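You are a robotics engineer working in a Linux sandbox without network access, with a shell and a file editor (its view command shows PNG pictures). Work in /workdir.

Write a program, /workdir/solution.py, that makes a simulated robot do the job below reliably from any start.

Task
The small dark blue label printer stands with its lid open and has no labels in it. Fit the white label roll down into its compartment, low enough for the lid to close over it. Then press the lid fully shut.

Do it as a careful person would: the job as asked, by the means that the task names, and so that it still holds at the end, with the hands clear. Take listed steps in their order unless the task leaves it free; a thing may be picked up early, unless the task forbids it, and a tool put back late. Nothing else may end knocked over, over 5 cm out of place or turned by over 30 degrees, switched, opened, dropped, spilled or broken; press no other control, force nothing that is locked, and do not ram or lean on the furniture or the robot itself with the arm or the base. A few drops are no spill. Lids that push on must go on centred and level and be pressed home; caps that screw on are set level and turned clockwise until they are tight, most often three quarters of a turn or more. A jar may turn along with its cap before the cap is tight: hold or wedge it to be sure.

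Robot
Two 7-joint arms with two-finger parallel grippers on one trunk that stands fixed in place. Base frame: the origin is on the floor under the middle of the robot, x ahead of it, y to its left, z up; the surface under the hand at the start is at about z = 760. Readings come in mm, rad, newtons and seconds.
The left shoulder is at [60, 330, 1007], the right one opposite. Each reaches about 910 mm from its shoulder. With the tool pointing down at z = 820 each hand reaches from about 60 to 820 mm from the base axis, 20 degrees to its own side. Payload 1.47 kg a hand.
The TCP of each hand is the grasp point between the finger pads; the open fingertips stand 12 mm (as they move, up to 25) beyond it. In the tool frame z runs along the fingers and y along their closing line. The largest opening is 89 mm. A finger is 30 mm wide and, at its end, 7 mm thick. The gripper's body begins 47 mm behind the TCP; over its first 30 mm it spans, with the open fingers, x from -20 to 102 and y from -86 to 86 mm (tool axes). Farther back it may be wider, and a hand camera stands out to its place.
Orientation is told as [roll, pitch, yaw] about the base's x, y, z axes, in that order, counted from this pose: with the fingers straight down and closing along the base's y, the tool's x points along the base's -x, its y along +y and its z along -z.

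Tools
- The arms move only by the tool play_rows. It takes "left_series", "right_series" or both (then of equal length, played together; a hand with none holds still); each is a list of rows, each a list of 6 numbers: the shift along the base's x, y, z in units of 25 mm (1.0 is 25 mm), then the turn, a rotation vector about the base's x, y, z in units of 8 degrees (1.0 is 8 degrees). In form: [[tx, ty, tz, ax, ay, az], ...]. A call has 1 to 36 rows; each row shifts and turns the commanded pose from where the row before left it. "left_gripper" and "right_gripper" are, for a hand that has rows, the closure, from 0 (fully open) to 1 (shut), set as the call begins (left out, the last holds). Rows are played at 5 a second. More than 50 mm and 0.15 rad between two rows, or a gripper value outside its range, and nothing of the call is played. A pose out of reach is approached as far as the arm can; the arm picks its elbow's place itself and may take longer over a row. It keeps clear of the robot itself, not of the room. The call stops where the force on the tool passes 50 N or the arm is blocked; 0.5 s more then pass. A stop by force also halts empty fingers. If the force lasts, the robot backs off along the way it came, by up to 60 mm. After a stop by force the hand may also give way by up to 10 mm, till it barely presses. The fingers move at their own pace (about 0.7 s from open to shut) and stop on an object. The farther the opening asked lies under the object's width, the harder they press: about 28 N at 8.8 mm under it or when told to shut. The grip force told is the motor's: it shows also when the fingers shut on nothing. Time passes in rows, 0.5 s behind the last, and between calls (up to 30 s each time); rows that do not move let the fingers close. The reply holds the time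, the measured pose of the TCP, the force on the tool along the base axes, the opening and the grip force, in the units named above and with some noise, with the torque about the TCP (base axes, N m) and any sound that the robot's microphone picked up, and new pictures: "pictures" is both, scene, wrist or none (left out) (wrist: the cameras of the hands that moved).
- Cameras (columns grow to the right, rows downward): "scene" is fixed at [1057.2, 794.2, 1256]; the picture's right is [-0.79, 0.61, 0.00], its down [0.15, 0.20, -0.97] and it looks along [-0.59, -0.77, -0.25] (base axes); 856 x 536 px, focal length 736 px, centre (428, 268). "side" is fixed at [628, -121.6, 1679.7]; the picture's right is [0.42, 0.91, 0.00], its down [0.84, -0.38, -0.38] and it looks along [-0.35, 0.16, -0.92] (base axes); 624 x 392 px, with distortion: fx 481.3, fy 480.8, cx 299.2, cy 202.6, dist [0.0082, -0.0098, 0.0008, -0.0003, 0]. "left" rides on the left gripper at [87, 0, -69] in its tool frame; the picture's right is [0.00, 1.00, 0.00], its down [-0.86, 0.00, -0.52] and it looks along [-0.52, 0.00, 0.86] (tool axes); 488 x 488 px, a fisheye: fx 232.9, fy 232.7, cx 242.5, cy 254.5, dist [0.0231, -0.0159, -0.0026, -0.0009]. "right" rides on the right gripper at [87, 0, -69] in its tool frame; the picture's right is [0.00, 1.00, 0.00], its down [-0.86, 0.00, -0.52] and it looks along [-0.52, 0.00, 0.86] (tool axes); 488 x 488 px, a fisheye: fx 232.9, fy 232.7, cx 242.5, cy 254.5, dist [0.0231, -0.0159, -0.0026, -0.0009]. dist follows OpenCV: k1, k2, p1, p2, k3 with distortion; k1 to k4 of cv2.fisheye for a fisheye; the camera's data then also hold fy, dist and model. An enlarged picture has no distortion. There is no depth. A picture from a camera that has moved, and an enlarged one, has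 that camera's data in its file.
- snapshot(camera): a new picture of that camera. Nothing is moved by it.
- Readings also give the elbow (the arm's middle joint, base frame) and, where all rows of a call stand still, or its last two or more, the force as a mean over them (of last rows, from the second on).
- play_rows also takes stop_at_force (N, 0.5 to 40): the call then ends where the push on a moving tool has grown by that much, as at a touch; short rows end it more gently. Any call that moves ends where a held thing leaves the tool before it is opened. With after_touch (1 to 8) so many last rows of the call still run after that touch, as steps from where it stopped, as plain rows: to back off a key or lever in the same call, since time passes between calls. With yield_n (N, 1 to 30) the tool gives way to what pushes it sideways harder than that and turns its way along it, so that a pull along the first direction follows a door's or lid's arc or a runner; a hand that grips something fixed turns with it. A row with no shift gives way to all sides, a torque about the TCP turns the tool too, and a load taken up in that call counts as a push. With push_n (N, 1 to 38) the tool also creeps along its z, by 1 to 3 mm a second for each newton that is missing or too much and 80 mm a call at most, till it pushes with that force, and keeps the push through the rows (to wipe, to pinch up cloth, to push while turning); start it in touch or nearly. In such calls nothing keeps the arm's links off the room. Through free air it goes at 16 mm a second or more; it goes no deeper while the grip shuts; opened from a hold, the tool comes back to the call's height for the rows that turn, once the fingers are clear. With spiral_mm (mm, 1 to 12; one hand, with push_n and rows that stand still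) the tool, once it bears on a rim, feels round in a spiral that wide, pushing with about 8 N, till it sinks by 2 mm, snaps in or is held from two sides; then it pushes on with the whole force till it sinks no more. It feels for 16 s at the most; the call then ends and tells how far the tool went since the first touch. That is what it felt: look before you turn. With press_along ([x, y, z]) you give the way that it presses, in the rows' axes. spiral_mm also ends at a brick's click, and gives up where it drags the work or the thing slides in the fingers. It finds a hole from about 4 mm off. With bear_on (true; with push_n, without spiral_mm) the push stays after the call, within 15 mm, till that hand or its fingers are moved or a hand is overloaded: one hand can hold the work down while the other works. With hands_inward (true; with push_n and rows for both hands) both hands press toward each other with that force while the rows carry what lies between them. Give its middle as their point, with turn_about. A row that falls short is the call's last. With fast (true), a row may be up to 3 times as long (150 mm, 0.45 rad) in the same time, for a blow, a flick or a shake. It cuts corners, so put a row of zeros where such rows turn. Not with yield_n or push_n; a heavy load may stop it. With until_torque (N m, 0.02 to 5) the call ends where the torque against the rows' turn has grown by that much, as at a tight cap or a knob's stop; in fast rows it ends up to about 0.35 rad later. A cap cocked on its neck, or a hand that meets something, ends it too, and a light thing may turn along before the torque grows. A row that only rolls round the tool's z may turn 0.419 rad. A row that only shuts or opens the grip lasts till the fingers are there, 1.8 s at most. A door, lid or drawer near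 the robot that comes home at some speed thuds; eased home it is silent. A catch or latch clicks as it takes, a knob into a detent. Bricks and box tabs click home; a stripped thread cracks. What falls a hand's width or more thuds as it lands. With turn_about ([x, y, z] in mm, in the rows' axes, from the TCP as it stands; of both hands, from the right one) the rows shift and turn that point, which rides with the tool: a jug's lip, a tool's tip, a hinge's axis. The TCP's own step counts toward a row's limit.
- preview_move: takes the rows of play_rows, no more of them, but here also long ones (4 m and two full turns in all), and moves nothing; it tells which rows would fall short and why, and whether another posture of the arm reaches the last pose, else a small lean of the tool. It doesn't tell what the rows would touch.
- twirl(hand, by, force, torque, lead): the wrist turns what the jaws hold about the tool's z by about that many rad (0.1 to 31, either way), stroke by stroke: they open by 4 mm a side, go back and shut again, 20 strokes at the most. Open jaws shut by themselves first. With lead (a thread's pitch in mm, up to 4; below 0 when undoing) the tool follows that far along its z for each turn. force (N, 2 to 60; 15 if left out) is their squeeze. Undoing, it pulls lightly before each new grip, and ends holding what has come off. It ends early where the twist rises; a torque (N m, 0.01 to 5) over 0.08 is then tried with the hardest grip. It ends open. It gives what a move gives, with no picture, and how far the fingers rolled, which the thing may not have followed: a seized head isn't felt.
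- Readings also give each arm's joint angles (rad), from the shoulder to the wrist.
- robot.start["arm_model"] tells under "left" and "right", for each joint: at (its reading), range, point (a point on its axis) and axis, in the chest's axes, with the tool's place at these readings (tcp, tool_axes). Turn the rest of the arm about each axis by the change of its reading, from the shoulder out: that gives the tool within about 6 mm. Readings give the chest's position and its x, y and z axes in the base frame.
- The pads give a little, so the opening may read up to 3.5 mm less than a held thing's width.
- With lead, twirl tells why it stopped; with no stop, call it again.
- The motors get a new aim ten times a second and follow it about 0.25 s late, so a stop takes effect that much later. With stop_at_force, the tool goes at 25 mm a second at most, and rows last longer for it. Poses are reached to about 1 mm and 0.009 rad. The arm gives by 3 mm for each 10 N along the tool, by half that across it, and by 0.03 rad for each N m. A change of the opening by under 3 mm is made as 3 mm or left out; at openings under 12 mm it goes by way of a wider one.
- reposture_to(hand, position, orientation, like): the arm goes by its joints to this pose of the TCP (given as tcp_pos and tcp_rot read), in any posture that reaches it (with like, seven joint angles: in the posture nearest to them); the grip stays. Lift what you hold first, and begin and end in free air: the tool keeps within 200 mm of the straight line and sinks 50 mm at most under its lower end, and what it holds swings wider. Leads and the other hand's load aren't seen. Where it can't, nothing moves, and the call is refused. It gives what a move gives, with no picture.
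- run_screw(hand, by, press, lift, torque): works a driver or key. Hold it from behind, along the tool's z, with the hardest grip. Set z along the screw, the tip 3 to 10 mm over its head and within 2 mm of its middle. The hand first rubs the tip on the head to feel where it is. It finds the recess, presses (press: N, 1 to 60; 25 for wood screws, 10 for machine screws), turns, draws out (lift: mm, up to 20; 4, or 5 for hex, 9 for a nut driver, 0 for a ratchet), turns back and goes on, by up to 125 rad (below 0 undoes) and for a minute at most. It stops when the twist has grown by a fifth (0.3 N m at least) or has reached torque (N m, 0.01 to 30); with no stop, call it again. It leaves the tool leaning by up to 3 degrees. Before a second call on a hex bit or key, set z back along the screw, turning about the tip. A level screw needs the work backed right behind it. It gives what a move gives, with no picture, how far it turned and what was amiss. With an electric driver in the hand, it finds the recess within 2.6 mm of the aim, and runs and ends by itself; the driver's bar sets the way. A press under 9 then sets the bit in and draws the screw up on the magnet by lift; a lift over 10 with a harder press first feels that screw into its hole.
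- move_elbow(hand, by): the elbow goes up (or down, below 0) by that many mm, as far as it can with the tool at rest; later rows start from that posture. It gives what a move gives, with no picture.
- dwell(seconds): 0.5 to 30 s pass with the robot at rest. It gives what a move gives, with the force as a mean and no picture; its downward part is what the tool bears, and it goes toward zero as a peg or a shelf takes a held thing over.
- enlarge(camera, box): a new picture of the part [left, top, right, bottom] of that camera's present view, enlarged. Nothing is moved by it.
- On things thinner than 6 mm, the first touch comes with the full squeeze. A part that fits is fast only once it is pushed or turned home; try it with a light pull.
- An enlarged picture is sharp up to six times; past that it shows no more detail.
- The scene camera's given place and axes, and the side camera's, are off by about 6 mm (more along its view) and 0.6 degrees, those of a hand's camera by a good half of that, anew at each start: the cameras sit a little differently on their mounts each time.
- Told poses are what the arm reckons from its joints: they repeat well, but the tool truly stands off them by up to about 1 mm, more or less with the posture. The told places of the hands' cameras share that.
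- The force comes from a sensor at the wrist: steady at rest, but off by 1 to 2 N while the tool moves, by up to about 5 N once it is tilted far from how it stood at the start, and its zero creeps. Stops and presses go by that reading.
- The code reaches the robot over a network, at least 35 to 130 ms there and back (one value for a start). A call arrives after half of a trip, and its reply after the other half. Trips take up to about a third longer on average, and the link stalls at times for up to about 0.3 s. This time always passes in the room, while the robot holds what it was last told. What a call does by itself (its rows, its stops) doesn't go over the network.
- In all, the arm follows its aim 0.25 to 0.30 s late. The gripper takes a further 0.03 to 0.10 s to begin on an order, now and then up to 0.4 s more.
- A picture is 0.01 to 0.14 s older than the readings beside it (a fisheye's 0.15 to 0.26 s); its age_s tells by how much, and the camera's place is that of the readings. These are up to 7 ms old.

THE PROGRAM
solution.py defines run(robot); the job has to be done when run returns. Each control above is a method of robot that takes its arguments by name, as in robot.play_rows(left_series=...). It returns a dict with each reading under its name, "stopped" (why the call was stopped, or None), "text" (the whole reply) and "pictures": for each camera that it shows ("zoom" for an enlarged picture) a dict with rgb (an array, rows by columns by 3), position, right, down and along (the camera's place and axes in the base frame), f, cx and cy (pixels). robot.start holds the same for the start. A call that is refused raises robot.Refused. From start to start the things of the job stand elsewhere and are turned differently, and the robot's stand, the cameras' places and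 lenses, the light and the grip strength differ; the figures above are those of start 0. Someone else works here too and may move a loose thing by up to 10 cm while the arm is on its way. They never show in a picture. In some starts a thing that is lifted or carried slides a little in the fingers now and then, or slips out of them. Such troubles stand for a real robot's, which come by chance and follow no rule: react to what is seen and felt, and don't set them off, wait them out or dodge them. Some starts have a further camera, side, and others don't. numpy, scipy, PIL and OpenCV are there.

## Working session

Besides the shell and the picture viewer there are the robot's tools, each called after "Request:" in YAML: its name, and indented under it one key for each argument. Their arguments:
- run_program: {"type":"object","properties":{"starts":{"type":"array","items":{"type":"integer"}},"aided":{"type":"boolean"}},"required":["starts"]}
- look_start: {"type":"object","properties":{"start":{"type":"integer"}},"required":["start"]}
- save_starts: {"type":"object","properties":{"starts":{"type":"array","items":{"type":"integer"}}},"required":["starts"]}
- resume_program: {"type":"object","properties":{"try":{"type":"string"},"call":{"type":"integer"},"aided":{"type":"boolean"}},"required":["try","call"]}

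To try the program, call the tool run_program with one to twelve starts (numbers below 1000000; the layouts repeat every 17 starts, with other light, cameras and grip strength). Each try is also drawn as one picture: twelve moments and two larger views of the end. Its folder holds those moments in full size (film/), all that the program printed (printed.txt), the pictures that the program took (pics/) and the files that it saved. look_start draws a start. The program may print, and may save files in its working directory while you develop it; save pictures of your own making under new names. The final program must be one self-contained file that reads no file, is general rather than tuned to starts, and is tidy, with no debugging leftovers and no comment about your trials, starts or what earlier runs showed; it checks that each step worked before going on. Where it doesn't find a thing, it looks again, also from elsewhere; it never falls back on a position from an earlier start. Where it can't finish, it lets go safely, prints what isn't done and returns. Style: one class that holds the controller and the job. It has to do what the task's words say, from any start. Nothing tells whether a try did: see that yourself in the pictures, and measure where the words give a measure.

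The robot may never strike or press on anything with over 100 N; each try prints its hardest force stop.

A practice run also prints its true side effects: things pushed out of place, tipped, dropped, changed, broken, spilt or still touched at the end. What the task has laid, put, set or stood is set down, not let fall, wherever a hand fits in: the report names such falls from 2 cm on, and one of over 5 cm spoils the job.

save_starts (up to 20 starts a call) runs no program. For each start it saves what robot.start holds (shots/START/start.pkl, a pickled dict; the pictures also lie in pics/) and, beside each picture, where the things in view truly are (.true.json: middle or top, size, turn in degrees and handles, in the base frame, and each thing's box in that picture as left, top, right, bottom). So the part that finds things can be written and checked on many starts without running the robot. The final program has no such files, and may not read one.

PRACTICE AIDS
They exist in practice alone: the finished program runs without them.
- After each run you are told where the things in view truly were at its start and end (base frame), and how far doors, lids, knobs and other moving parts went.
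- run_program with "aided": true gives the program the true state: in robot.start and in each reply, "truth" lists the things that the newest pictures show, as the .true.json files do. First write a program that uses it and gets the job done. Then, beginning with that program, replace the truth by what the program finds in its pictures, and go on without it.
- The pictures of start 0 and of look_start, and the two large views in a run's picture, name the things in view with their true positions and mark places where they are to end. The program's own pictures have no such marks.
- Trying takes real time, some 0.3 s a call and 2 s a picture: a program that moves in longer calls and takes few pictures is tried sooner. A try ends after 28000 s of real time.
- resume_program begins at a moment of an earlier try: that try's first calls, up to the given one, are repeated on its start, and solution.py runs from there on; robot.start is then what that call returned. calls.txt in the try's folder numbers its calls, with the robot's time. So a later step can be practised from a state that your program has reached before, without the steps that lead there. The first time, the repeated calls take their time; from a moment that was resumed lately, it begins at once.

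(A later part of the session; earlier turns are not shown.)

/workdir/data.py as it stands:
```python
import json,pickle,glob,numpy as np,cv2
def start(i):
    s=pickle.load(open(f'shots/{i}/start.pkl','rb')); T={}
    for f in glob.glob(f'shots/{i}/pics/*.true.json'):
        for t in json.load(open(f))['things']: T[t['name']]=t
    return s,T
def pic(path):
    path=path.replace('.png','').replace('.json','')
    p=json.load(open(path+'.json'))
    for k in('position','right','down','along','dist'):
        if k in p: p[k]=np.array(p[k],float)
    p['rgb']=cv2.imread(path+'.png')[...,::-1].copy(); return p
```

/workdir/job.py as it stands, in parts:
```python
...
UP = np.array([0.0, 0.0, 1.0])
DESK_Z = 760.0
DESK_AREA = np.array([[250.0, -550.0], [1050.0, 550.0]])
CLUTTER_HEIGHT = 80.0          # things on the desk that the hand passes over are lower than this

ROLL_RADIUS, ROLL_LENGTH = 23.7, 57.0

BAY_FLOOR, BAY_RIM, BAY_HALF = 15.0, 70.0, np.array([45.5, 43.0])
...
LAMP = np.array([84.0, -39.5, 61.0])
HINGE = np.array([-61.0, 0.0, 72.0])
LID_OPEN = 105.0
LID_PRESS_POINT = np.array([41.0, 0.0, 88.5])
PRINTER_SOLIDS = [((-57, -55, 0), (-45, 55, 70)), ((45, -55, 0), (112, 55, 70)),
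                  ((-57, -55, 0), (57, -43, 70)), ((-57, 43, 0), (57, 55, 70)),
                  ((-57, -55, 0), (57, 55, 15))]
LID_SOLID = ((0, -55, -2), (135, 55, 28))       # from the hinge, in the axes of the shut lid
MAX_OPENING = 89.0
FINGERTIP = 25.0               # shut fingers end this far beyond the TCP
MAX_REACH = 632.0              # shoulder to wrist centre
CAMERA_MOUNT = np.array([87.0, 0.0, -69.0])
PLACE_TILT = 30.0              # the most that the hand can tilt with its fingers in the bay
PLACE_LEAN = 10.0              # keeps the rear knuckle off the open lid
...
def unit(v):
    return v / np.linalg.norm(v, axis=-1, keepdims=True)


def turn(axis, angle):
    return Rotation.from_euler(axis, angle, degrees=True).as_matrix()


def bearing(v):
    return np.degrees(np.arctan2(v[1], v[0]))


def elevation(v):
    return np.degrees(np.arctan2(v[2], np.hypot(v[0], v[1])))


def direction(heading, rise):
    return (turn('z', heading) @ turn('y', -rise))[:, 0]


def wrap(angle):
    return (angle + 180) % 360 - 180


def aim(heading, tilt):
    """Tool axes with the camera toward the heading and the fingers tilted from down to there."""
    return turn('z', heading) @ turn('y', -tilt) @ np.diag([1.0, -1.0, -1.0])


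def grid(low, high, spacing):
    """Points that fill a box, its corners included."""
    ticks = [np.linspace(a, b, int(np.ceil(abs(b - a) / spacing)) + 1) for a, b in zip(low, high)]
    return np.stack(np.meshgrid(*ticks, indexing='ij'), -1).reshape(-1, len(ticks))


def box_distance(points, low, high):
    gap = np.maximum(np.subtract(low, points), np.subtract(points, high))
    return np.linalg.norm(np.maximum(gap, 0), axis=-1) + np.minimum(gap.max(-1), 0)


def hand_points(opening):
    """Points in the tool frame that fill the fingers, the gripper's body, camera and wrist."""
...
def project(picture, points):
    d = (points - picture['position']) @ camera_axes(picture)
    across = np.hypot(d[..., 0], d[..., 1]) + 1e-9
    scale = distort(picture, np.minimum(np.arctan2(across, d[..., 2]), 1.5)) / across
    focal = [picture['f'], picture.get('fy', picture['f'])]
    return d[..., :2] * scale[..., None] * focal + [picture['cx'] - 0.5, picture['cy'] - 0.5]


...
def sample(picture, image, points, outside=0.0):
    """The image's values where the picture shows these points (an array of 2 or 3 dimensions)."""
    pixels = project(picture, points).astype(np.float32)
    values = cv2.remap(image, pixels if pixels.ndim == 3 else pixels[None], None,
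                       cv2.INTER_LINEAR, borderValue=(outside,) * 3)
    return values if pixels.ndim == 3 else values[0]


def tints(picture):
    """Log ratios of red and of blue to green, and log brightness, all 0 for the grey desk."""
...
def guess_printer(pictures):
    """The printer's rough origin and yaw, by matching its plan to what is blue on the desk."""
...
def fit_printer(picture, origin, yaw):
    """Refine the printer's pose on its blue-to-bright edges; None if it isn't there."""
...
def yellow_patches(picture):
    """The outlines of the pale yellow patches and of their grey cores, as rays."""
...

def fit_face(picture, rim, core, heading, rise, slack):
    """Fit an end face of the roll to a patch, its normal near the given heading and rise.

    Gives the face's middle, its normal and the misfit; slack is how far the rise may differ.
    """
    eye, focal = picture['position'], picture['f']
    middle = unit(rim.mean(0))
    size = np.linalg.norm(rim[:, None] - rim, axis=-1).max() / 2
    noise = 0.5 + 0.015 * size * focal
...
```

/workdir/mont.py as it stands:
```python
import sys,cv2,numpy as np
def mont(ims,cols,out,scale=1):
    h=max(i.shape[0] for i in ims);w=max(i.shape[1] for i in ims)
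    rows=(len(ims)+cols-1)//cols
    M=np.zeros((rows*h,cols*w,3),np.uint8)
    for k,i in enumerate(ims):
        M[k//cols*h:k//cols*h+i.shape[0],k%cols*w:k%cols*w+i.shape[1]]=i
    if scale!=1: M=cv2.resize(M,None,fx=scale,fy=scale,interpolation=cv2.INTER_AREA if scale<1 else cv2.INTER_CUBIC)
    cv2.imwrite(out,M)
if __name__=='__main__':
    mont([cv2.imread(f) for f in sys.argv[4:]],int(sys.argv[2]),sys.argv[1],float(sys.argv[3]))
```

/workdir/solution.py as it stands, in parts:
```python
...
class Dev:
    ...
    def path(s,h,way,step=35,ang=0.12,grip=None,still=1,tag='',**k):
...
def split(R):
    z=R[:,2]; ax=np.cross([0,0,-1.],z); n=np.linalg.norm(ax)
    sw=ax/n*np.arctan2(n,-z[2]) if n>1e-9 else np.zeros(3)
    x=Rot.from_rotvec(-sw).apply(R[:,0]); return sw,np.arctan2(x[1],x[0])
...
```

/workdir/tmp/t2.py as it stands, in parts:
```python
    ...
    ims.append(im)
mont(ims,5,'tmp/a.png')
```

```bash
cd /workdir && python3 - <<'E'
s=open('job.py').read()
a=s.index('def fit_face')
s=s[:a]+'''def fit_face(picture, rim, core, basis, slack):
    """Fit an end face of the roll to a patch; gives its middle, its normal and the misfit.

    The normal is expected along the basis' first axis; slack tells by how many degrees it may
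    well be tipped toward the second and the third.
    """
    focal, bleed = picture['f'], 0.3
    size = np.linalg.norm(rim[:, None] - rim, axis=-1).max() / 2
    noise = 0.5 + 0.015 * size * focal

    def normal_of(q):
        return unit(basis @ [1, q[3], q[4]])

    def off_circle(q, outline, radius):
        centre, normal = q[:3], normal_of(q)
        shear = (normal @ centre) * np.eye(3) - np.outer(centre, normal)
        slope = outline @ (shear.T @ shear - radius ** 2 * np.outer(normal, normal))
        pixels = focal * (slope * outline).sum(1) / (2 * np.linalg.norm(slope, axis=1))
        return (pixels - bleed) / noise

    def residuals(q):
        parts = [off_circle(q, rim, ROLL_RADIUS), np.degrees(q[3:5]) / slack, [q[5] - CORE_RADIUS]]
        return np.concatenate(parts + ([] if core is None else [off_circle(q, core, q[5])]))

    fit = least_squares(residuals, np.r_[unit(rim.mean(0)) * ROLL_RADIUS / size, 0, 0, CORE_RADIUS],
                        loss='soft_l1', x_scale=[1, 1, 1, 0.03, 0.03, 1], max_nfev=40)
    return picture['position'] + fit.x[:3], normal_of(fit.x), np.mean(np.abs(fit.fun[:len(rim)]))


def spot_rolls(picture):
    """What may be the roll at rest, as (doubt, centre, axis out of the seen face), best first."""
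    eye, rolls = picture['position'], []
    for rim, core in yellow_patches(picture):
        sight = unit(rim.mean(0))
        per_height = sight / min(sight[2], -0.05)
        roughly = per_height * (DESK_Z + 45 - eye[2])
        distance = np.linalg.norm(roughly)
        width = np.linalg.norm(rim[:, None] - rim, axis=-1).max() * distance
        if box_distance((eye + roughly)[:2], *DESK_AREA) > 0 or not 33 < width < 80:
            continue
        back, readings = bearing(-sight), []
        for heading, rise, slack, oddness in [(0, 90, (1, 1), 0), (back - 35, 0, (90, 1), 0.2),
                                              (back + 35, 0, (90, 1), 0.2)]:
            basis = turn('z', heading) @ turn('y', -rise)
            face, axis, misfit = fit_face(picture, rim, core, basis, slack)
            centre = face - axis * ROLL_LENGTH / 2
            too_high = centre[2] - DESK_Z - (ROLL_LENGTH / 2 if rise else ROLL_RADIUS)
            doubt = oddness + 2 * misfit + abs(too_high) / (6 + 0.06 * (eye[2] - DESK_Z)) \\
                + abs(elevation(axis) - rise) / 15 + (0.5 if core is None else 0)
            # From afar the desk's height tells the distance better than the face's size does.
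            centre -= per_height * too_high / (1 + (230 / distance) ** 4)
            readings.append((doubt, centre, direction(bearing(axis), rise)))
        rolls.append(min(readings, key=lambda roll: roll[0]))
    return sorted((roll for roll in rolls if roll[0] < 4), key=lambda roll: roll[0])


def darkness(picture):
    """1 on and beside what is dark, and where the gripper hides the view; else 0."""
    dark = (tints(picture)[..., 2] < -0.9).astype(np.float32)
    if picture.get('model') == 'fisheye':
        dark[int(0.78 * len(dark)):] = 1
    return cv2.dilate(dark, np.ones((7, 7), np.uint8))


# ---------------------------------------------------------------------------------- the job

class LabelRollJob:
    """Drives one hand at a time while the other is parked."""

    def __init__(self, robot):
        self.robot = robot
        self.state = robot.start
        self.hand = None
        self.printer = None        # its origin and yaw
        self.grasp = None          # the pose in which the roll was picked up
        self.bad_grasps = []       # poses that ran into something
        self.views = list(robot.start['pictures'].values())

    # ------------------------------------------------------------------ controller

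    def call(self, tool, **arguments):
        reply = getattr(self.robot, tool)(**arguments)
        if 'left_tcp_pos' in reply:
            self.state = reply
        return reply

    def reading(self, name):
        return self.state[f'{self.hand}_{name}']

    def pose(self):
        turned = Rotation.from_euler('xyz', self.reading('tcp_rot')).as_matrix()
        return np.array(self.reading('tcp_pos')), turned @ np.diag([-1.0, 1.0, -1.0])

    def play(self, rows, **options):
        return self.call('play_rows', **{f'{self.hand}_series': rows}, **options)

    def grip(self, opening):
        self.play([[0.0] * 6] * 3, **{f'{self.hand}_gripper': 1 - opening / MAX_OPENING})

    def holds_roll(self):
        return abs(self.reading('width') - 2 * ROLL_RADIUS) < 5 and self.reading('gripper_force') > 8

    def follow(self, way, step=35, **options):
        """Move through the poses in steps of at most that length; True if the hand got there."""
        position, axes = self.pose()
        moves = []
        for goal, goal_axes in way:
            shift = goal - position
            spin = Rotation.from_matrix(goal_axes @ axes.T).as_rotvec(degrees=True)
            count = int(max(np.linalg.norm(shift) / step, np.linalg.norm(spin) / 8)) + 1
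            row = (np.r_[shift / 25, spin / 8] / count).tolist()
            moves += [(row, position + shift * (k + 1) / count) for k in range(count)]
            position, axes = goal, goal_axes
        for first in range(0, len(moves), 36):
            rows, places = zip(*moves[first:first + 36])
            reply = self.play(list(rows), **options)
            if reply['stopped'] or np.linalg.norm(self.pose()[0] - places[-1]) > 8:
                return False
        return True

    def shift(self, by, **options):
        position, axes = self.pose()
        return self.follow([(position + by, axes)], **options)

    def shoulder(self, hand=None):
        in_chest = self.robot.start['arm_model'][hand or self.hand]['point'][0]
        return np.array(self.state['chest position']) + in_chest @ np.array(self.state['chest axes'])

    def arm_bearing(self, position, axes, hand=None):
        return bearing(position - 247 * axes[:, 2] - self.shoulder(hand))

    def stretch(self, position, axes, hand=None):
        """The distance from the shoulder to the wrist's centre in this pose of the tool."""
        along = axes[:, 2]
        flange = position - 247 * along - self.shoulder(hand)
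        return np.linalg.norm(flange - 76 * unit(flange - along * (flange @ along)))

    def on_printer(self, point):
        origin, yaw = self.printer
        return origin + turn('z', yaw) @ point

    def gap_to_printer(self, points):
        if self.printer is None:
            return np.inf
        origin, yaw = self.printer
        local = (points - origin) @ turn('z', yaw)
        lid = box_distance((local - HINGE) @ turn('y', -LID_OPEN), *LID_SOLID)
        return min(lid.min(), *(box_distance(local, *solid).min() for solid in PRINTER_SOLIDS))

    def in_free_air(self, position, axes):
        """Whether the hand and its load are well above the desk and clear of the printer."""
        points = hand_points(self.reading('width'))
        if self.holds_roll():
            points = np.vstack([points, grid((-28, -24, -10), (28, 24, 50), 20)])
        points = position + points @ axes.T
        return points[:, 2].min() > DESK_Z + CLUTTER_HEIGHT and self.gap_to_printer(points) > 12

    def crossing(self, start, goal):
        """Poses from the start to the goal that turn the hand the way its last joint allows."""
        wound = np.degrees(self.reading('joint angles')[6]) * (1 if self.hand == 'left' else -1)
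        ends = []
        for (position, axes), twist in ((start, wound), (goal, 0)):
            tilt = unit(np.cross(axes[:, 2], UP) + 1e-9) * np.radians(90 + elevation(axes[:, 2]))
            heading = bearing(Rotation.from_rotvec(-tilt).apply(axes[:, 0]))
            near = self.arm_bearing(position, axes) + twist
            ends.append(np.r_[position, tilt, near + wrap(heading - near)])
        change = ends[1] - ends[0]
        swing = np.degrees(np.linalg.norm(change[3:6])) + abs(change[6])
        count = int(max(np.linalg.norm(change[:3]) / 33, swing / 7.8)) + 2
        return [(q[:3], Rotation.from_rotvec(q[3:6]).as_matrix() @ aim(q[6], 0))
                for q in np.linspace(*ends, count)]

    def travel(self, position, axes):
        """Go to a pose: up as far as needed, across and down; True if the hand got there."""
        ends = [self.pose(), (position, axes)]
        lowest = min(end[0][2] for end in ends)
        for height in np.arange(lowest, max(lowest, DESK_Z + 320) + 1, 20):
            way = self.crossing(*[(np.r_[p[:2], max(p[2], height)], a) for p, a in ends])
            if all(self.in_free_air(*pose) for pose in way):
                break
        return self.follow(way + [(position, axes)])

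    def use_hand(self, hand):
        """Work with this hand from now on, with the other one parked by its shoulder."""
        if hand != self.hand:
            self.hand, side = ('right', -1) if hand == 'left' else ('left', 1)
            parked = self.travel(self.shoulder() + [240, 0, 143], aim(-140 * side, 0))
            self.hand = hand
            if not parked:
                raise RuntimeError('the idle hand could not be moved out of the way')

    # ------------------------------------------------------------------ looking

    def look(self):
        self.call('dwell', seconds=0.5)
        return self.call('snapshot', camera=self.hand)['pictures'][self.hand]

    def look_around(self):
        """New pictures from the cameras that don't ride on a hand."""
        fixed = [name for name in self.robot.start['pictures'] if name not in ('left', 'right')]
        return [self.call('snapshot', camera=name)['pictures'][name] for name in fixed]

    def look_down_from(self, eye):
        """A picture with the hand's camera at this place, or as near to it as the arm gets."""
        heading = bearing(eye - self.shoulder())
        for back in range(0, 600, 20):
            axes = aim(heading, min(35 + back / 6, 55))
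            position = eye - back * direction(heading, 0) - axes @ CAMERA_MOUNT
            while not self.in_free_air(position, axes):
                position += 15 * UP
            if self.stretch(position, axes) < MAX_REACH - 10:
                break
        self.travel(position, axes)
        self.views = self.views[-7:] + [self.look()]
        return self.views[-1]

    def search_places(self):
        """Places above the desk from which all of it is seen, the nearest first."""
        places = grid((480, -260, DESK_Z + 330), (800, 260, DESK_Z + 330), 320)
        return sorted(places, key=lambda place: np.linalg.norm(place - self.pose()[0]))

    def survey_printer(self):
        """Measure where the printer stands from above it, and return that picture."""
        places = self.search_places()
        for _ in range(len(places) + 3):
            if self.printer is None:
                self.printer = guess_printer([self.look_down_from(places.pop(0))])
            else:
                picture = self.look_down_from(self.on_printer(np.array([20.0, 0.0, 370.0])))
                expected, guess = self.printer, guess_printer([picture])
                measured = guess and fit_printer(picture, *guess)
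                self.printer = measured or guess or guess_printer(self.look_around())
                if measured and np.linalg.norm(measured[0] - expected[0]) < 70:
                    return picture
            if not places:
                break
        raise RuntimeError('the printer was not found')

    def find_roll(self, pictures):
        """The roll's centre and axis, confirmed from close by; the search begins in the pictures."""
        places, mistaken = self.search_places(), []
        while True:
            guesses = sorted((roll for picture in pictures for roll in spot_rolls(picture)),
                             key=lambda roll: roll[0])
            for _, centre, axis in guesses:
                if any(np.linalg.norm(centre - place) < 30 for place in mistaken):
                    continue
                roll = self.confirm_roll(centre, axis)
                if roll:
                    return roll
                mistaken.append(centre)
            if not places:
                raise RuntimeError('the label roll was not found')
            pictures = [self.look_down_from(places.pop(0))]
            if len(places) % 3 == 2:
                pictures += self.look_around()

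    def confirm_roll(self, centre, axis):
        for _ in range(2):
            eye = centre + 220 * UP + 150 * axis * [1, 1, 0]
            near = [roll for roll in spot_rolls(self.look_down_from(eye))
                    if roll[0] < 2.5 and np.linalg.norm(roll[1] - centre) < 180]
            print('      confirm', centre.round(), [(round(d, 1), c.round(1), a.round(2)) for d, c, a in near])  # DEV
            if not near:
                return None
            off = np.linalg.norm(near[0][1] - centre)
            _, centre, axis = near[0]
            if off < 60:
                break
        return centre, axis

    def measure_held_roll(self, picture, held):
        """The roll's centre and axis in the tool frame, or None if its face isn't seen there."""
        position, axes = self.pose()
        centre, axis = held
        basis = axes @ np.column_stack([axis, [0, 1, 0], np.cross(axis, [0, 1, 0])])
        for rim, core in yellow_patches(picture):
            if np.linalg.norm(rim - rim.mean(0), axis=1).max() < 0.1:
                continue
            face, normal, misfit = fit_face(picture, rim, core, basis, (0.3, 10))
            seen = (face - normal * ROLL_LENGTH / 2 - position) @ axes
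            print('      held', seen.round(1), (normal @ axes).round(2), round(misfit, 2), core is not None)  # DEV
            if misfit < 1 and np.linalg.norm(seen - centre) < 35:
                return seen, unit(normal @ axes * [1, 0, 1])
        return None

    def roll_lies_in_bay(self, picture):
        """Whether a picture from above shows the roll's white side, level, in the bay."""
        floor = grid((-41, -38, 48), (41, 38, 48), 2)
        origin, yaw = self.printer
        red, blue, light = sample(picture, tints(picture), floor @ turn('z', yaw).T + origin).T
        bright = (light > -0.7) & (blue < 0.1)
        white, yellow = np.mean(bright & (blue > -0.13)), np.mean(bright & (blue <= -0.13))
        print('      bay white %.2f yellow %.2f' % (white, yellow))  # DEV
        return white > 0.2 and yellow < 0.4 * white

    def lamp_is_green(self, picture):
        """The printer's lamp lights once the lid is latched over a roll."""
        origin, yaw = self.printer
        patch = grid(LAMP - [12, 10, 0], LAMP + [12, 10, 0], 0.7) @ turn('z', yaw).T + origin
        red, blue, light = sample(picture, tints(picture), patch).T
        lit = (light > -0.5) & (red < -0.08) & (red + blue < -0.12)
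        print('      lamp', lit.sum())  # DEV
        return lit.sum() >= 5

    # ------------------------------------------------------------------ picking the roll up

    def plan_grasp(self, centre, axis):
        """The best grasp across the roll, as (hand, position, axes, opening)."""
        if axis[2] > 0.7:
            options = itertools.product(self.printer[1] + np.arange(0, 360, 15), (45, 35, 55))
            point, depth, best_tilt = centre + 8 * axis, 18, 45
        else:
            options = itertools.product(bearing(axis) + np.array([0, 180]), (-15, 0, 15, -28, 28))
            point, depth, best_tilt = centre, 14, -10
        dark = [(view, darkness(view)) for view in self.views]
        plans = []
        for (heading, tilt), opening in itertools.product(options, (76, 60)):
            axes = aim(heading, tilt)
            position = point - depth * axes[:, 2]
            points = position + hand_points(opening) @ axes.T
            gap = self.gap_to_printer(points)
            if gap < 1:
                continue
            low = points[points[:, 2] < DESK_Z + CLUTTER_HEIGHT]
            # A point that looks dark from every side may lie inside something black.
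            hidden = np.min([sample(view, image, low, 1.0) for view, image in dark], axis=0)
            risk = hidden @ (DESK_Z + CLUTTER_HEIGHT - low[:, 2]) / 100 + max(18 - gap, 0) / 2 \\
                + sum(10 * np.exp(-np.linalg.norm(p - position) / 40 - np.linalg.norm(a - axes))
                      for p, a in self.bad_grasps)
            for hand in ('left', 'right'):
                twist = abs(wrap(heading - self.arm_bearing(position, axes, hand)))
                stretch = max(self.stretch(position + lift * UP, axes, hand) for lift in (0, 120))
                if twist < 160 and stretch < MAX_REACH:
                    cost = risk + (twist / 90) ** 2 + abs(tilt - best_tilt) / 10 \\
                        + (76 - opening) / 12 + (0 if hand == self.hand else 12)
                    plans.append((cost, hand, position, axes, opening))
        if not plans:
            raise RuntimeError('the label roll lies where neither hand can grip it')
        p = min(plans, key=lambda plan: plan[0]); print('      grasp cost %.1f' % p[0], p[1], p[2].round(), round(bearing(p[3][:, 0])), round(elevation(p[3][:, 0])), p[4])  # DEV
        return min(plans, key=lambda plan: plan[0])[1:]

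    def roll_near(self, centre):
        """The roll as the hand's camera sees it now, if it is still about there."""
        rolls = [roll for roll in spot_rolls(self.look()) if np.linalg.norm(roll[1] - centre) < 150]
        print('      near', centre.round(1), [(round(d, 1), c.round(1), a.round(2)) for d, c, a in rolls])  # DEV
        return rolls[0][1:] if rolls else None

    def pick_up(self, centre, axis):
        """Grip the roll; gives its centre and axis in the tool frame, or None if that failed."""
        for _ in range(4):
            hand, position, axes, opening = self.plan_grasp(centre, axis)
            self.use_hand(hand)
            self.grip(opening)
            if not self.travel(position + 75 * UP, axes):
                self.bad_grasps.append((position, axes))
                return None
            roll = self.roll_near(centre)
            if roll is None:
                return None
            off, level = roll[0] - centre, abs(roll[1] @ axis) > 0.99
            centre, axis = roll
            if np.linalg.norm(off) < 10 and level:
                break
        else:
            return None
        position = position + off
        self.follow([(position + 70 * UP, axes)])
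        if not self.follow([(position, axes)], step=5, stop_at_force=6):
            self.bad_grasps.append((position, axes))
        else:
            held = (centre - position) @ axes, (axis @ axes) * np.sign((axis @ axes) @ [1, 0, -1])
            seen = self.measure_held_roll(self.look(), held)
            if seen and np.linalg.norm(seen[0] - held[0]) < 11:
                self.grasp = position, axes
                self.grip(0)
                if self.holds_roll():
                    return seen[0] * [1, 0, 1], unit(held[1] * [1, 0, 1])
                self.grip(opening)
        self.follow([(position + 75 * UP, axes)], step=20)
        return None

    def put_back(self):
        """Set a held roll down where it was picked up."""
        position, axes = self.grasp
        self.travel(position + 75 * UP, axes)
        self.follow([(position - 10 * UP, axes)], step=4, stop_at_force=4)
        self.grip(62)
        self.shift(90 * UP, step=20)

    # ------------------------------------------------------------------ laying it in

    def plan_placing(self, held):
        """The hand's pose with the roll on the bay's floor, as flat as can be and across the bay."""
        centre, axis = held
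        rise = np.degrees(np.arctan2(-axis[2], axis[0]))
        tilt = np.clip(-rise, -PLACE_TILT, PLACE_TILT)
        slant = np.radians(rise + tilt)
        if abs(slant) > 0.7:
            return None
        height = BAY_FLOOR + ROLL_RADIUS * np.cos(slant) + ROLL_LENGTH / 2 * abs(np.sin(slant))
        poses = []
        for side in (1, -1):
            axes = turn('z', self.printer[1]) @ turn('y', PLACE_LEAN) @ aim(90 * side, tilt)
            target = self.on_printer(np.array([-2.0, -10 * side * np.sin(slant), height]))
            position = target - axes @ centre
            if abs(wrap(bearing(axes[:, 0]) - self.arm_bearing(position, axes))) < 160:
                poses.append((position, axes))
        return min(poses, key=lambda pose: self.stretch(*pose))

    def lay_in(self, held):
        """Carry the roll to the bay and set it down there, unless it is lost on the way."""
        for _ in range(6):
            placing = self.plan_placing(held)
            if placing is None:
                break
            above = turn('z', self.printer[1]) @ [7, 0, 72]
            arrived = self.travel(placing[0] + above, placing[1])
            if not self.holds_roll():
                return
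            if not arrived:
                continue
            # The roll and the printer in one picture: the camera's own error drops out.
            picture = self.look()
            centre, axis = self.measure_held_roll(picture, held) or held
            held = centre * [1, 0, 1], axis
            measured = fit_printer(picture, *self.printer)
            if measured is None:
                self.survey_printer()
                continue
            self.printer = measured[0] - centre[1] * self.pose()[1][:, 1], measured[1]
            position, axes = self.plan_placing(held) or placing
            if np.linalg.norm(position - placing[0]) > 15 or self.plan_placing(held) is None:
                continue
            self.follow([(position + above, axes)], step=10)
            self.follow([(position - above / 7, axes)], step=3, stop_at_force=4)
            print('      contact', (self.pose()[0] - position).round(1), self.reading('wrist_force'))  # DEV
            seated = self.pose()[0][2] < position[2] + 10
            if seated and self.holds_roll():
                self.grip(2 * ROLL_RADIUS + 6)
            self.follow([(position + above, axes)], step=12)
            if not self.holds_roll():
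                return
        self.put_back()

    def load_roll(self):
        pictures = list(self.views)
        self.printer = guess_printer(pictures)
        guesses = [roll for picture in pictures for roll in spot_rolls(picture)]
        on_right = guesses and min(guesses, key=lambda roll: roll[0])[1][1] < 0
        self.use_hand('right' if on_right else 'left')
        for _ in range(8):
            picture = self.survey_printer()
            if self.roll_lies_in_bay(picture):
                return
            held = self.pick_up(*self.find_roll(pictures + [picture]))
            if held:
                self.lay_in(held)
            if self.reading('width') < 2 * ROLL_RADIUS - 5:
                self.grip(2 * ROLL_RADIUS + 6)
            pictures = []
        raise RuntimeError('the label roll could not be laid into its bay')

    # ------------------------------------------------------------------ shutting the lid

    def press_lid(self, force):
        """Sweep the lid forward with the shut fingers, then press it down by its front."""
        press = self.on_printer(LID_PRESS_POINT) + FINGERTIP * UP
        facing = bearing(press - self.shoulder())
        heading = min(self.printer[1] + np.array([90, -90]), key=lambda h: abs(wrap(h - facing)))
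        axes = aim(heading, 0)
        arc = [HINGE + 104 * direction(0, angle) for angle in range(120, 20, -19)]
        way = [(self.on_printer(tip) + FINGERTIP * UP, axes)
               for tip in [HINGE + [-72, 0, 150], HINGE + [-70, 0, 100]] + arc]
        self.grip(0)
        if not self.travel(*way[0]):
            return
        if self.follow(way[1:] + [(press + 20 * UP, axes)], step=6, stop_at_force=12):
            self.follow([(press - 12 * UP, axes)], step=2, stop_at_force=5)
            print('      lid touch', (self.pose()[0] - press).round(1), 'click' in self.state['text'])  # DEV
            if self.state['stopped'] and self.pose()[0][2] < press[2] + 14:
                self.play([[0.0] * 6] * 8, push_n=force)
                print('      lid push', (self.pose()[0] - press).round(1), 'click' in self.state['text'])  # DEV
        self.shift(70 * UP, step=20)

    def shut_lid(self):
        for force in (22, 38, 38):
            self.press_lid(force)
            self.grip(MAX_OPENING)
            picture = self.look_down_from(self.on_printer(LAMP + [-10, 15, 220]))
            if self.lamp_is_green(picture):
                return
            self.printer = guess_printer([picture]) or self.printer
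            self.printer = fit_printer(picture, *self.printer) or self.printer
            if self.lamp_is_green(picture):
                return
        raise RuntimeError("the printer's lamp does not show the lid latched")

    def run(self):
        left_to_do = 'the roll is not loaded and the lid is not shut'
        try:
            self.load_roll()
            left_to_do = 'the lid is not shut'
            self.shut_lid()
            print('Done: the roll lies in its bay and the lid is latched.')
        except (RuntimeError, self.robot.Refused) as trouble:
            print(f'Not done: {left_to_do} ({trouble}).')
            if self.hand and self.holds_roll():
                self.put_back()


def run(robot):
    LabelRollJob(robot).run()
'''
s=s.replace("ROLL_RADIUS, ROLL_LENGTH = 23.7, 57.0","ROLL_RADIUS, ROLL_LENGTH, CORE_RADIUS = 23.7, 57.0, 9.5")
open('job.py','w').write(s)
E
cat > mk.sh <<'E'
#!/bin/bash
# dev build: job.py with DEV prints (+ optional extra file); "final" strips them
if [ "$1" = final ]; then grep -v '# DEV' job.py > solution.py; else cat job.py devtail.py $@ > solution.py; fi
python3 -m py_compile solution.py
E
chmod +x mk.sh
cat > devtail.py <<'E'

np.set_printoptions(precision=1, suppress=True, linewidth=200)
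import builtins as _b
def print(*a): _b.print(' '.join(str(x) for x in a).replace('array','').replace('np.float64','').replace('np.float32','').replace('      ',' '))
_call = LabelRollJob.call
def _logged(self, tool, **k):
    r = _call(self, tool, **k)
    ex = [l[:120] for l in r.get('text','').split('\n') if ('stopped' in l or 'reach' in l or 'heard' in l or 'slip' in l) and 'as much as was asked' not in l]
    if ex: print('  !', r.get('clock'), ex)
    return r
LabelRollJob.call = _logged
E
./mk.sh; python3 -c "
import sys; sys.path.insert(0,'.')
from data import *; import job
p=pic('runs/007_start13/pics/027_left')
print(job.fit_printer(p,np.array([519,-75,762.]),2))
for f in ('038_left','060_left','016_left','003_left'):
    p=pic('runs/007_start13/pics/'+f); g=job.guess_printer([p]); print(f,g); print(job.fit_printer(p,*g))
for r in ('008_start3','008_start4','008_start13'):
  for f in sorted(glob.glob('runs/%s/pics/*left.png'%r))[1:]:
    p=pic(f); g=job.guess_printer([p]); print(f,g,end=''); job.fit_printer(p,*g)
"
```

```text
      fit_printer [513.5 -81.8 760.6] -0.4 0.76
(array([513.48811898, -81.84702183, 760.63043493]), np.float64(-0.3576480531322269))
038_left (array([515., -80., 760.]), 0)
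      fit_printer [518.1 -77.8 759. ] -0.0 0.95
(array([518.14452725, -77.79614071, 758.9522502 ]), np.float64(-0.005720576837070615))
060_left (array([520., -75., 760.]), 0)
      fit_printer [518.3 -77.4 757.2] -0.1 0.57
(array([518.28160435, -77.37346012, 757.23049553]), np.float64(-0.09080873643304478))
016_left (array([515., -75., 760.]), 0)
      fit_printer [516.6 -76.6 757.6] -0.5 0.72
(array([516.62231338, -76.63979757, 757.64831106]), np.float64(-0.5023776578252246))
003_left (array([515., -80., 760.]), 0)
      fit_printer [516.5 -82.1 757.2] -0.1 0.98
(array([516.50128504, -82.10069446, 757.21402514]), np.float64(-0.12987287231363234))
runs/008_start3/pics/002_left.png (array([ 570., -135.,  760.]), 0)      fit_printer [ 566.8 -132.4  763.1] -0.2 0.86
runs/008_start3/pics/005_left.png (array([ 565., -125.,  760.]), 0)      fit_printer [ 566.1 -126.8  760.9] 0.2 0.98
runs/008_start3/pics/008_left.png (array([ 565., -130.,  760.]), 0)      fit_printer [ 566.  -128.5  761.5] 0.0 0.95
runs/008_start3/pics/010_left.png (array([ 565., -130.,  760.]), 0)      fit_printer [ 563.8 -128.9  760.3] -0.1 0.95
runs/008_start3/pics/013_left.png (array([ 565., -130.,  760.]), 0)      fit_printer [ 563.8 -128.8  760.6] -0.3 0.96
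runs/008_start4/pics/004_left.png (array([515., -75., 760.]), 0)      fit_printer [514.4 -76.7 763.1] -0.4 0.87
runs/008_start4/pics/006_left.png (array([515., -80., 760.]), 0)      fit_printer [513.1 -77.3 762.1] -0.1 0.96
runs/008_start4/pics/009_left.png (array([515., -80., 760.]), 0)      fit_printer [514.2 -77.9 763. ] -0.1 0.95
runs/008_start4/pics/011_left.png (array([515., -80., 760.]), 0)      fit_printer [513.7 -78.5 762.8] -0.1 0.95
runs/008_start4/pics/014_left.png (array([515., -80., 760.]), 0)      fit_printer [514.2 -77.6 762.2] -0.4 0.97
runs/008_start13/pics/002_left.png (array([515., -80., 760.]), 0)      fit_printer [518.5 -80.9 758.3] -0.0 0.88
runs/008_start13/pics/005_left.png (array([515., -75., 760.]), 0)      fit_printer [517.1 -77.7 757.8] -0.1 0.99
runs/008_start13/pics/008_left.png (array([515., -80., 760.]), 0)      fit_printer [516.5 -77.3 758.7] -0.1 0.95
runs/008_start13/pics/010_left.png (array([510., -80., 760.]), 0)      fit_printer [513.4 -78.  758.1] -0.1 0.95
runs/008_start13/pics/013_left.png (array([510., -80., 760.]), 0)      fit_printer [512.9 -81.8 759. ] -0.4 0.98
```

Request:
run_program:
  starts: [13,0,3]

```text
start 13: the program ran to its end; ended at 86 s after 37 calls; force stops 0; side effects: none; picture: runs/009_start13/film.png
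truly, at the start (base frame, mm): label roll middle [695.0, 151.0, 788.0], turned 2.0 degrees; label printer roll bay top [513.0, -80.0, 775.0], turned 90.0 degrees; label printer cover middle [427.0, -80.0, 887.0], turned to 105.0 degrees (shut 0.0, open 105.0); card scanner plug middle [395.0, -260.0, 805.0], turned 90.0 degrees; label printer plug middle [395.0, 60.0, 805.0], turned 90.0 degrees; label printer middle [598.0, -80.0, 795.0], turned 90.0 degrees; label printer print key middle [598.0, -65.0, 823.0], slid to -0.0 (shut 0.0, open 2.0); label printer cord middle [431.0, 5.0, 768.0]; copier plug middle [395.0, -430.0, 805.0], turned 90.0 degrees; tablet dock middle [530.0, 300.0, 787.0], turned 90.0 degrees; tablet dock contact pins middle [510.0, 300.0, 774.0], slid to -0.0 (shut 0.0, open 3.0); tablet dock plug middle [395.0, 430.0, 805.0], turned 90.0 degrees; card scanner cord middle [637.0, -252.0, 764.0]
truly, at the end (base frame, mm): label roll middle [507.0, -77.0, 799.0], turned -1.0 degrees; label printer roll bay top [513.0, -80.0, 775.0], turned 90.0 degrees; label printer cover middle [512.0, -80.0, 842.0], turned to -0.0 degrees (shut 0.0, open 105.0); label printer print key middle [599.0, -65.0, 823.0], slid to -0.0 (shut 0.0, open 2.0); label printer middle [598.0, -80.0, 795.0], turned 90.0 degrees; label printer cord middle [431.0, 5.0, 768.0]; card scanner cord middle [637.0, -252.0, 764.0]; label printer plug middle [395.0, 60.0, 805.0], turned 90.0 degrees; card scanner plug middle [395.0, -260.0, 805.0], turned 90.0 degrees; copier plug middle [395.0, -430.0, 805.0], turned 90.0 degrees; card scanner middle [903.0, -140.0, 796.0], turned 90.0 degrees; card scanner scan key middle [928.0, -138.0, 823.0], slid to -0.0 (shut 0.0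, open 2.0); expired licence middle [870.0, 100.0, 760.0], turned 85.0 degrees; tablet dock middle [530.0, 300.0, 787.0], turned 90.0 degrees; tablet dock contact pins middle [510.0, 300.0, 774.0], slid to -0.0 (shut 0.0, open 3.0); copier cord middle [540.0, -472.0, 767.0]
truly, parts that move: label printer cover turns from 0 (shut) to 105 (open) degrees: 105 at the start, -0 to 105 on the way, -0 at the end; label printer print key slides from 0 (shut) to 2 (open) mm: -0 at the start, -0 to -0 on the way, -0 at the end; tablet dock contact pins slides from 0 (shut) to 3 (open) mm: -0 at the start, -0 to -0 on the way, -0 at the end; card scanner scan key slides from 0 (shut) to 2 (open) mm: -0 at the start, -0 to -0 on the way, -0 at the end
 fit_printer [516.5 -77.2 758.3] -0.1 0.99
 bay white 0.00 yellow 0.00
 confirm [690. 144. 788.] [((0.4), ([698.1, 154.1, 786.4]), ([0., 0., 1.]))]
 grasp cost 0.4 left [687. 148. 807.] 30 45 76
 near [698.1 154.1 786.4] [((0.4), ([696.4, 153.1, 786.7]), ([-0.,  0.,  1.]))]
 held [-6.5 -0.2 25.1] [ 0.7 -0.  -0.7] 0.22 True
 held [-9.5 -0.7 25.9] [ 0.7 -0.  -0.8] 0.51 True
 fit_printer [513.7 -82.2 761.1] -0.4 0.75
 contact [-1.  -0.1 -2.4] [-0.4, -0.1, -0.1]
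 fit_printer [516.9 -77.2 758.6] -0.2 0.94
 bay white 0.37 yellow 0.04
 lid touch [1.1 0.3 4.3] False
  ! 78.2 ['heard: click']
 lid push [ 2.7 -0.2 -1.1] True
 lamp 89
Done: the roll lies in its bay and the lid is latched.

start 0: the program ran to its end; ended at 89 s after 37 calls; force stops 0; side effects: none; picture: runs/009_start0/film.png
truly, at the start (base frame, mm): label roll middle [561.0, 22.0, 788.0], turned -47.0 degrees; label printer roll bay top [513.0, -80.0, 775.0], turned 90.0 degrees; label printer cover middle [427.0, -80.0, 887.0], turned to 105.0 degrees (shut 0.0, open 105.0); card scanner plug middle [395.0, -260.0, 805.0], turned 90.0 degrees; label printer plug middle [395.0, 60.0, 805.0], turned 90.0 degrees; label printer middle [598.0, -80.0, 795.0], turned 90.0 degrees; label printer print key middle [598.0, -65.0, 823.0], slid to -0.0 (shut 0.0, open 2.0); label printer cord middle [431.0, 5.0, 768.0]; copier plug middle [395.0, -430.0, 805.0], turned 90.0 degrees; tablet dock middle [530.0, 300.0, 787.0], turned 90.0 degrees; tablet dock contact pins middle [510.0, 300.0, 774.0], slid to -0.0 (shut 0.0, open 3.0)
truly, at the end (base frame, mm): label roll middle [512.0, -83.0, 799.0], turned 177.0 degrees; label printer roll bay top [513.0, -80.0, 775.0], turned 90.0 degrees; label printer cover middle [512.0, -80.0, 842.0], turned to -0.0 degrees (shut 0.0, open 105.0); label printer print key middle [598.0, -65.0, 823.0], slid to -0.0 (shut 0.0, open 2.0); label printer middle [598.0, -80.0, 795.0], turned 90.0 degrees; label printer cord middle [431.0, 5.0, 768.0]; label printer plug middle [395.0, 60.0, 805.0], turned 90.0 degrees; card scanner cord middle [637.0, -252.0, 764.0]; card scanner plug middle [395.0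, -260.0, 805.0], turned 90.0 degrees; copier plug middle [395.0, -430.0, 805.0], turned 90.0 degrees; card scanner middle [903.0, -140.0, 796.0], turned 90.0 degrees; card scanner scan key middle [928.0, -138.0, 823.0], slid to -0.0 (shut 0.0, open 2.0); expired licence middle [870.0, 100.0, 760.0], turned 85.0 degrees; tablet dock middle [530.0, 300.0, 787.0], turned 90.0 degrees; tablet dock contact pins middle [510.0, 300.0, 774.0], slid to -0.0 (shut 0.0, open 3.0); copier cord middle [540.0, -472.0, 767.0]
truly, parts that move: label printer cover turns from 0 (shut) to 105 (open) degrees: 105 at the start, -0 to 105 on the way, -0 at the end; label printer print key slides from 0 (shut) to 2 (open) mm: -0 at the start, -0 to -0 on the way, -0 at the end; tablet dock contact pins slides from 0 (shut) to 3 (open) mm: -0 at the start, -0 to -0 on the way, -0 at the end; card scanner scan key slides from 0 (shut) to 2 (open) mm: -0 at the start, -0 to -0 on the way, -0 at the end
 fit_printer [508.5 -80.7 762.2] -0.1 0.93
 bay white 0.00 yellow 0.00
 confirm [558.  27. 789.] [((0.6), ([558.6,  21.2, 791. ]), ([0., 0., 1.]))]
 grasp cost 0.4 left [555.  34. 812.] -75 45 76
 near [558.6  21.2 791. ] [((0.7), ([558. ,  21.7, 791.4]), ([0., 0., 1.]))]
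 held [-3.6 -0.3 25.7] [ 0.7 -0.  -0.8] 0.27 True
 held [-8.6 -2.4 34.4] [ 0.6  0.  -0.8] 1.06 True
 fit_printer [511.2 -76.4 761. ] -0.1 0.83
 contact [-0.8 -0.4  2.9] [0.2, 0.2, 0.3]
 fit_printer [508.6 -80.4 762.5] -0.1 0.94
 bay white 0.37 yellow 0.05
  ! 78.5 ['heard: click']
 lid touch [ 0.8  0.1 -1.3] True
 lid push [ 3.6 -1.3 -3.1] False
 lamp 81
Done: the roll lies in its bay and the lid is latched.

start 3: the program ran to its end; ended at 86 s after 37 calls; force stops 0; side effects: none; picture: runs/009_start3/film.png
truly, at the start (base frame, mm): label roll middle [685.0, 253.0, 788.0], turned 94.0 degrees; label printer roll bay top [563.0, -130.0, 775.0], turned 90.0 degrees; label printer cover middle [477.0, -130.0, 887.0], turned to 105.0 degrees (shut 0.0, open 105.0); card scanner plug middle [445.0, -310.0, 805.0], turned 90.0 degrees; copier plug middle [445.0, -480.0, 805.0], turned 90.0 degrees; label printer plug middle [445.0, 10.0, 805.0], turned 90.0 degrees; label printer middle [648.0, -130.0, 795.0], turned 90.0 degrees; label printer cord middle [481.0, -45.0, 768.0]; label printer print key middle [648.0, -115.0, 823.0], slid to -0.0 (shut 0.0, open 2.0); tablet dock plug middle [445.0, 380.0, 805.0], turned 90.0 degrees; tablet dock middle [580.0, 250.0, 787.0], turned 90.0 degrees; tablet dock contact pins middle [560.0, 250.0, 774.0], slid to -0.0 (shut 0.0, open 3.0); tablet dock cord middle [488.0, 342.0, 767.0]
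truly, at the end (base frame, mm): label roll middle [558.0, -127.0, 799.0], turned 179.0 degrees; label printer roll bay top [563.0, -130.0, 775.0], turned 90.0 degrees; label printer cover middle [562.0, -130.0, 842.0], turned to -0.0 degrees (shut 0.0, open 105.0); label printer print key middle [649.0, -115.0, 823.0], slid to -0.0 (shut 0.0, open 2.0); label printer middle [648.0, -130.0, 795.0], turned 90.0 degrees; label printer cord middle [481.0, -45.0, 768.0]; label printer plug middle [445.0, 10.0, 805.0], turned 90.0 degrees; card scanner cord middle [687.0, -302.0, 764.0]; card scanner plug middle [445.0, -310.0, 805.0], turned 90.0 degrees; card scanner middle [953.0, -190.0, 796.0], turned 90.0 degrees; card scanner scan key middle [978.0, -188.0, 823.0], slid to -0.0 (shut 0.0, open 2.0); expired licence middle [920.0, 50.0, 760.0], turned 85.0 degrees; copier plug middle [445.0, -480.0, 805.0], turned 90.0 degrees; tablet dock middle [580.0, 250.0, 787.0], turned 90.0 degrees; tablet dock contact pins middle [560.0, 250.0, 774.0], slid to -0.0 (shut 0.0, open 3.0); copier cord middle [590.0, -522.0, 767.0]
truly, parts that move: label printer cover turns from 0 (shut) to 105 (open) degrees: 105 at the start, -0 to 105 on the way, -0 at the end; label printer print key slides from 0 (shut) to 2 (open) mm: -0 at the start, -0 to -0 on the way, -0 at the end; tablet dock contact pins slides from 0 (shut) to 3 (open) mm: -0 at the start, -0 to -0 on the way, -0 at the end; card scanner scan key slides from 0 (shut) to 2 (open) mm: -0 at the start, -0 to -0 on the way, -0 at the end
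 fit_printer [ 565.6 -128.1  762.1] 0.0 0.98
 bay white 0.00 yellow 0.00
 confirm [685. 254. 789.] [((0.4), ([687.3, 255.9, 788.8]), ([-0., -0.,  1.]))]
 grasp cost 0.1 left [675. 256. 809.] 0 45 76
 near [687.3 255.9 788.8] [((0.4), ([686.7, 255.9, 788.8]), ([-0., -0.,  1.]))]
 held [-5.  -0.2 22.9] [ 0.7 -0.  -0.7] 0.2 True
 held [-7.4  0.8 24.2] [ 0.7 -0.  -0.8] 0.51 True
 fit_printer [ 565.1 -128.9  762. ] -0.2 0.85
 contact [-1.3 -0.5 -3.6] [-1.1, 0.3, 0.0]
 fit_printer [ 566.1 -127.8  761.9] -0.0 0.94
 bay white 0.39 yellow 0.03
  ! 76.5 ['heard: click']
 lid touch [ 1.1  0.9 -2.3] True
 lid push [ 2.1  0.5 -3.6] False
  ! 80.0 ['left hand out of reach, approached as far as the arm can: row 3 (row 3: the arm is stretched; short by 10.0 mm and 0.0 r']
 lamp 114
Done: the roll lies in its bay and the lid is latched.
```

View /workdir/runs/009_start0/film.png

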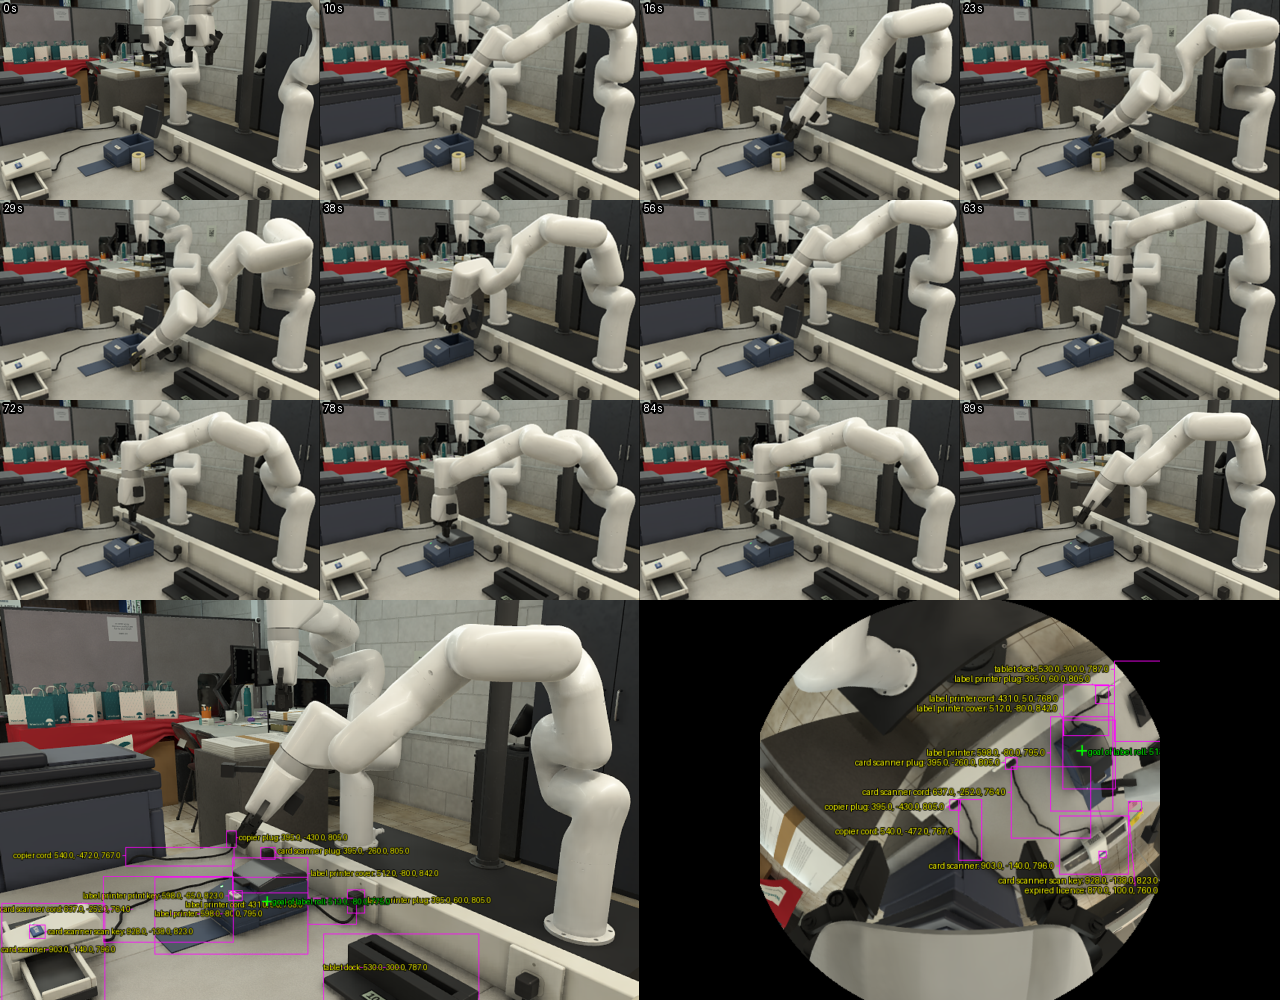

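```bash
cd /workdir && ls runs/009_start0/pics | grep png | tr '\n' ' '; cat > ov.py <<'E'
import sys,cv2,numpy as np
from job import *
from data import pic
from mont import mont
def overlay(f,box=None,z=3):
    p=pic(f); im=p['rgb'][...,::-1].copy(); x0,y0,x1,y1=box or (0,0,im.shape[1],im.shape[0])
    im=cv2.resize(im[y0:y1,x0:x1],None,fx=z,fy=z,interpolation=cv2.INTER_CUBIC)
    for rim,core in yellow_patches(p):
        for o in (rim,core):
            if o is None: continue
            for a in (project(p,p['position']+o*100)+.5-[x0,y0])*z: cv2.circle(im,tuple(int(v) for v in a),1,(0,0,255),-1)
    cv2.putText(im,f.split('/')[1]+' '+f.split('/')[-1],(5,15),0,.5,(0,255,0))
    return im
if __name__=='__main__':
    box=eval(sys.argv[1]); mont([overlay(f,box,float(sys.argv[2])) for f in sys.argv[4:]],int(sys.argv[3]),'tmp/a.png')
E
python3 ov.py "(160,230,320,390)" 3 3 $(for s in 0 13 3; do ls runs/009_start$s/pics/*left.png | sed -n 5p; done) $(for s in 0 13 3; do ls runs/009_start$s/pics/*left.png | sed -n 6p; done)
```

```text
000_left.png 000_right.png 000_scene.png 000_side.png 005_left.png 009_left.png 014_left.png 019_left.png 024_left.png 033_left.png 048_left.png 
```

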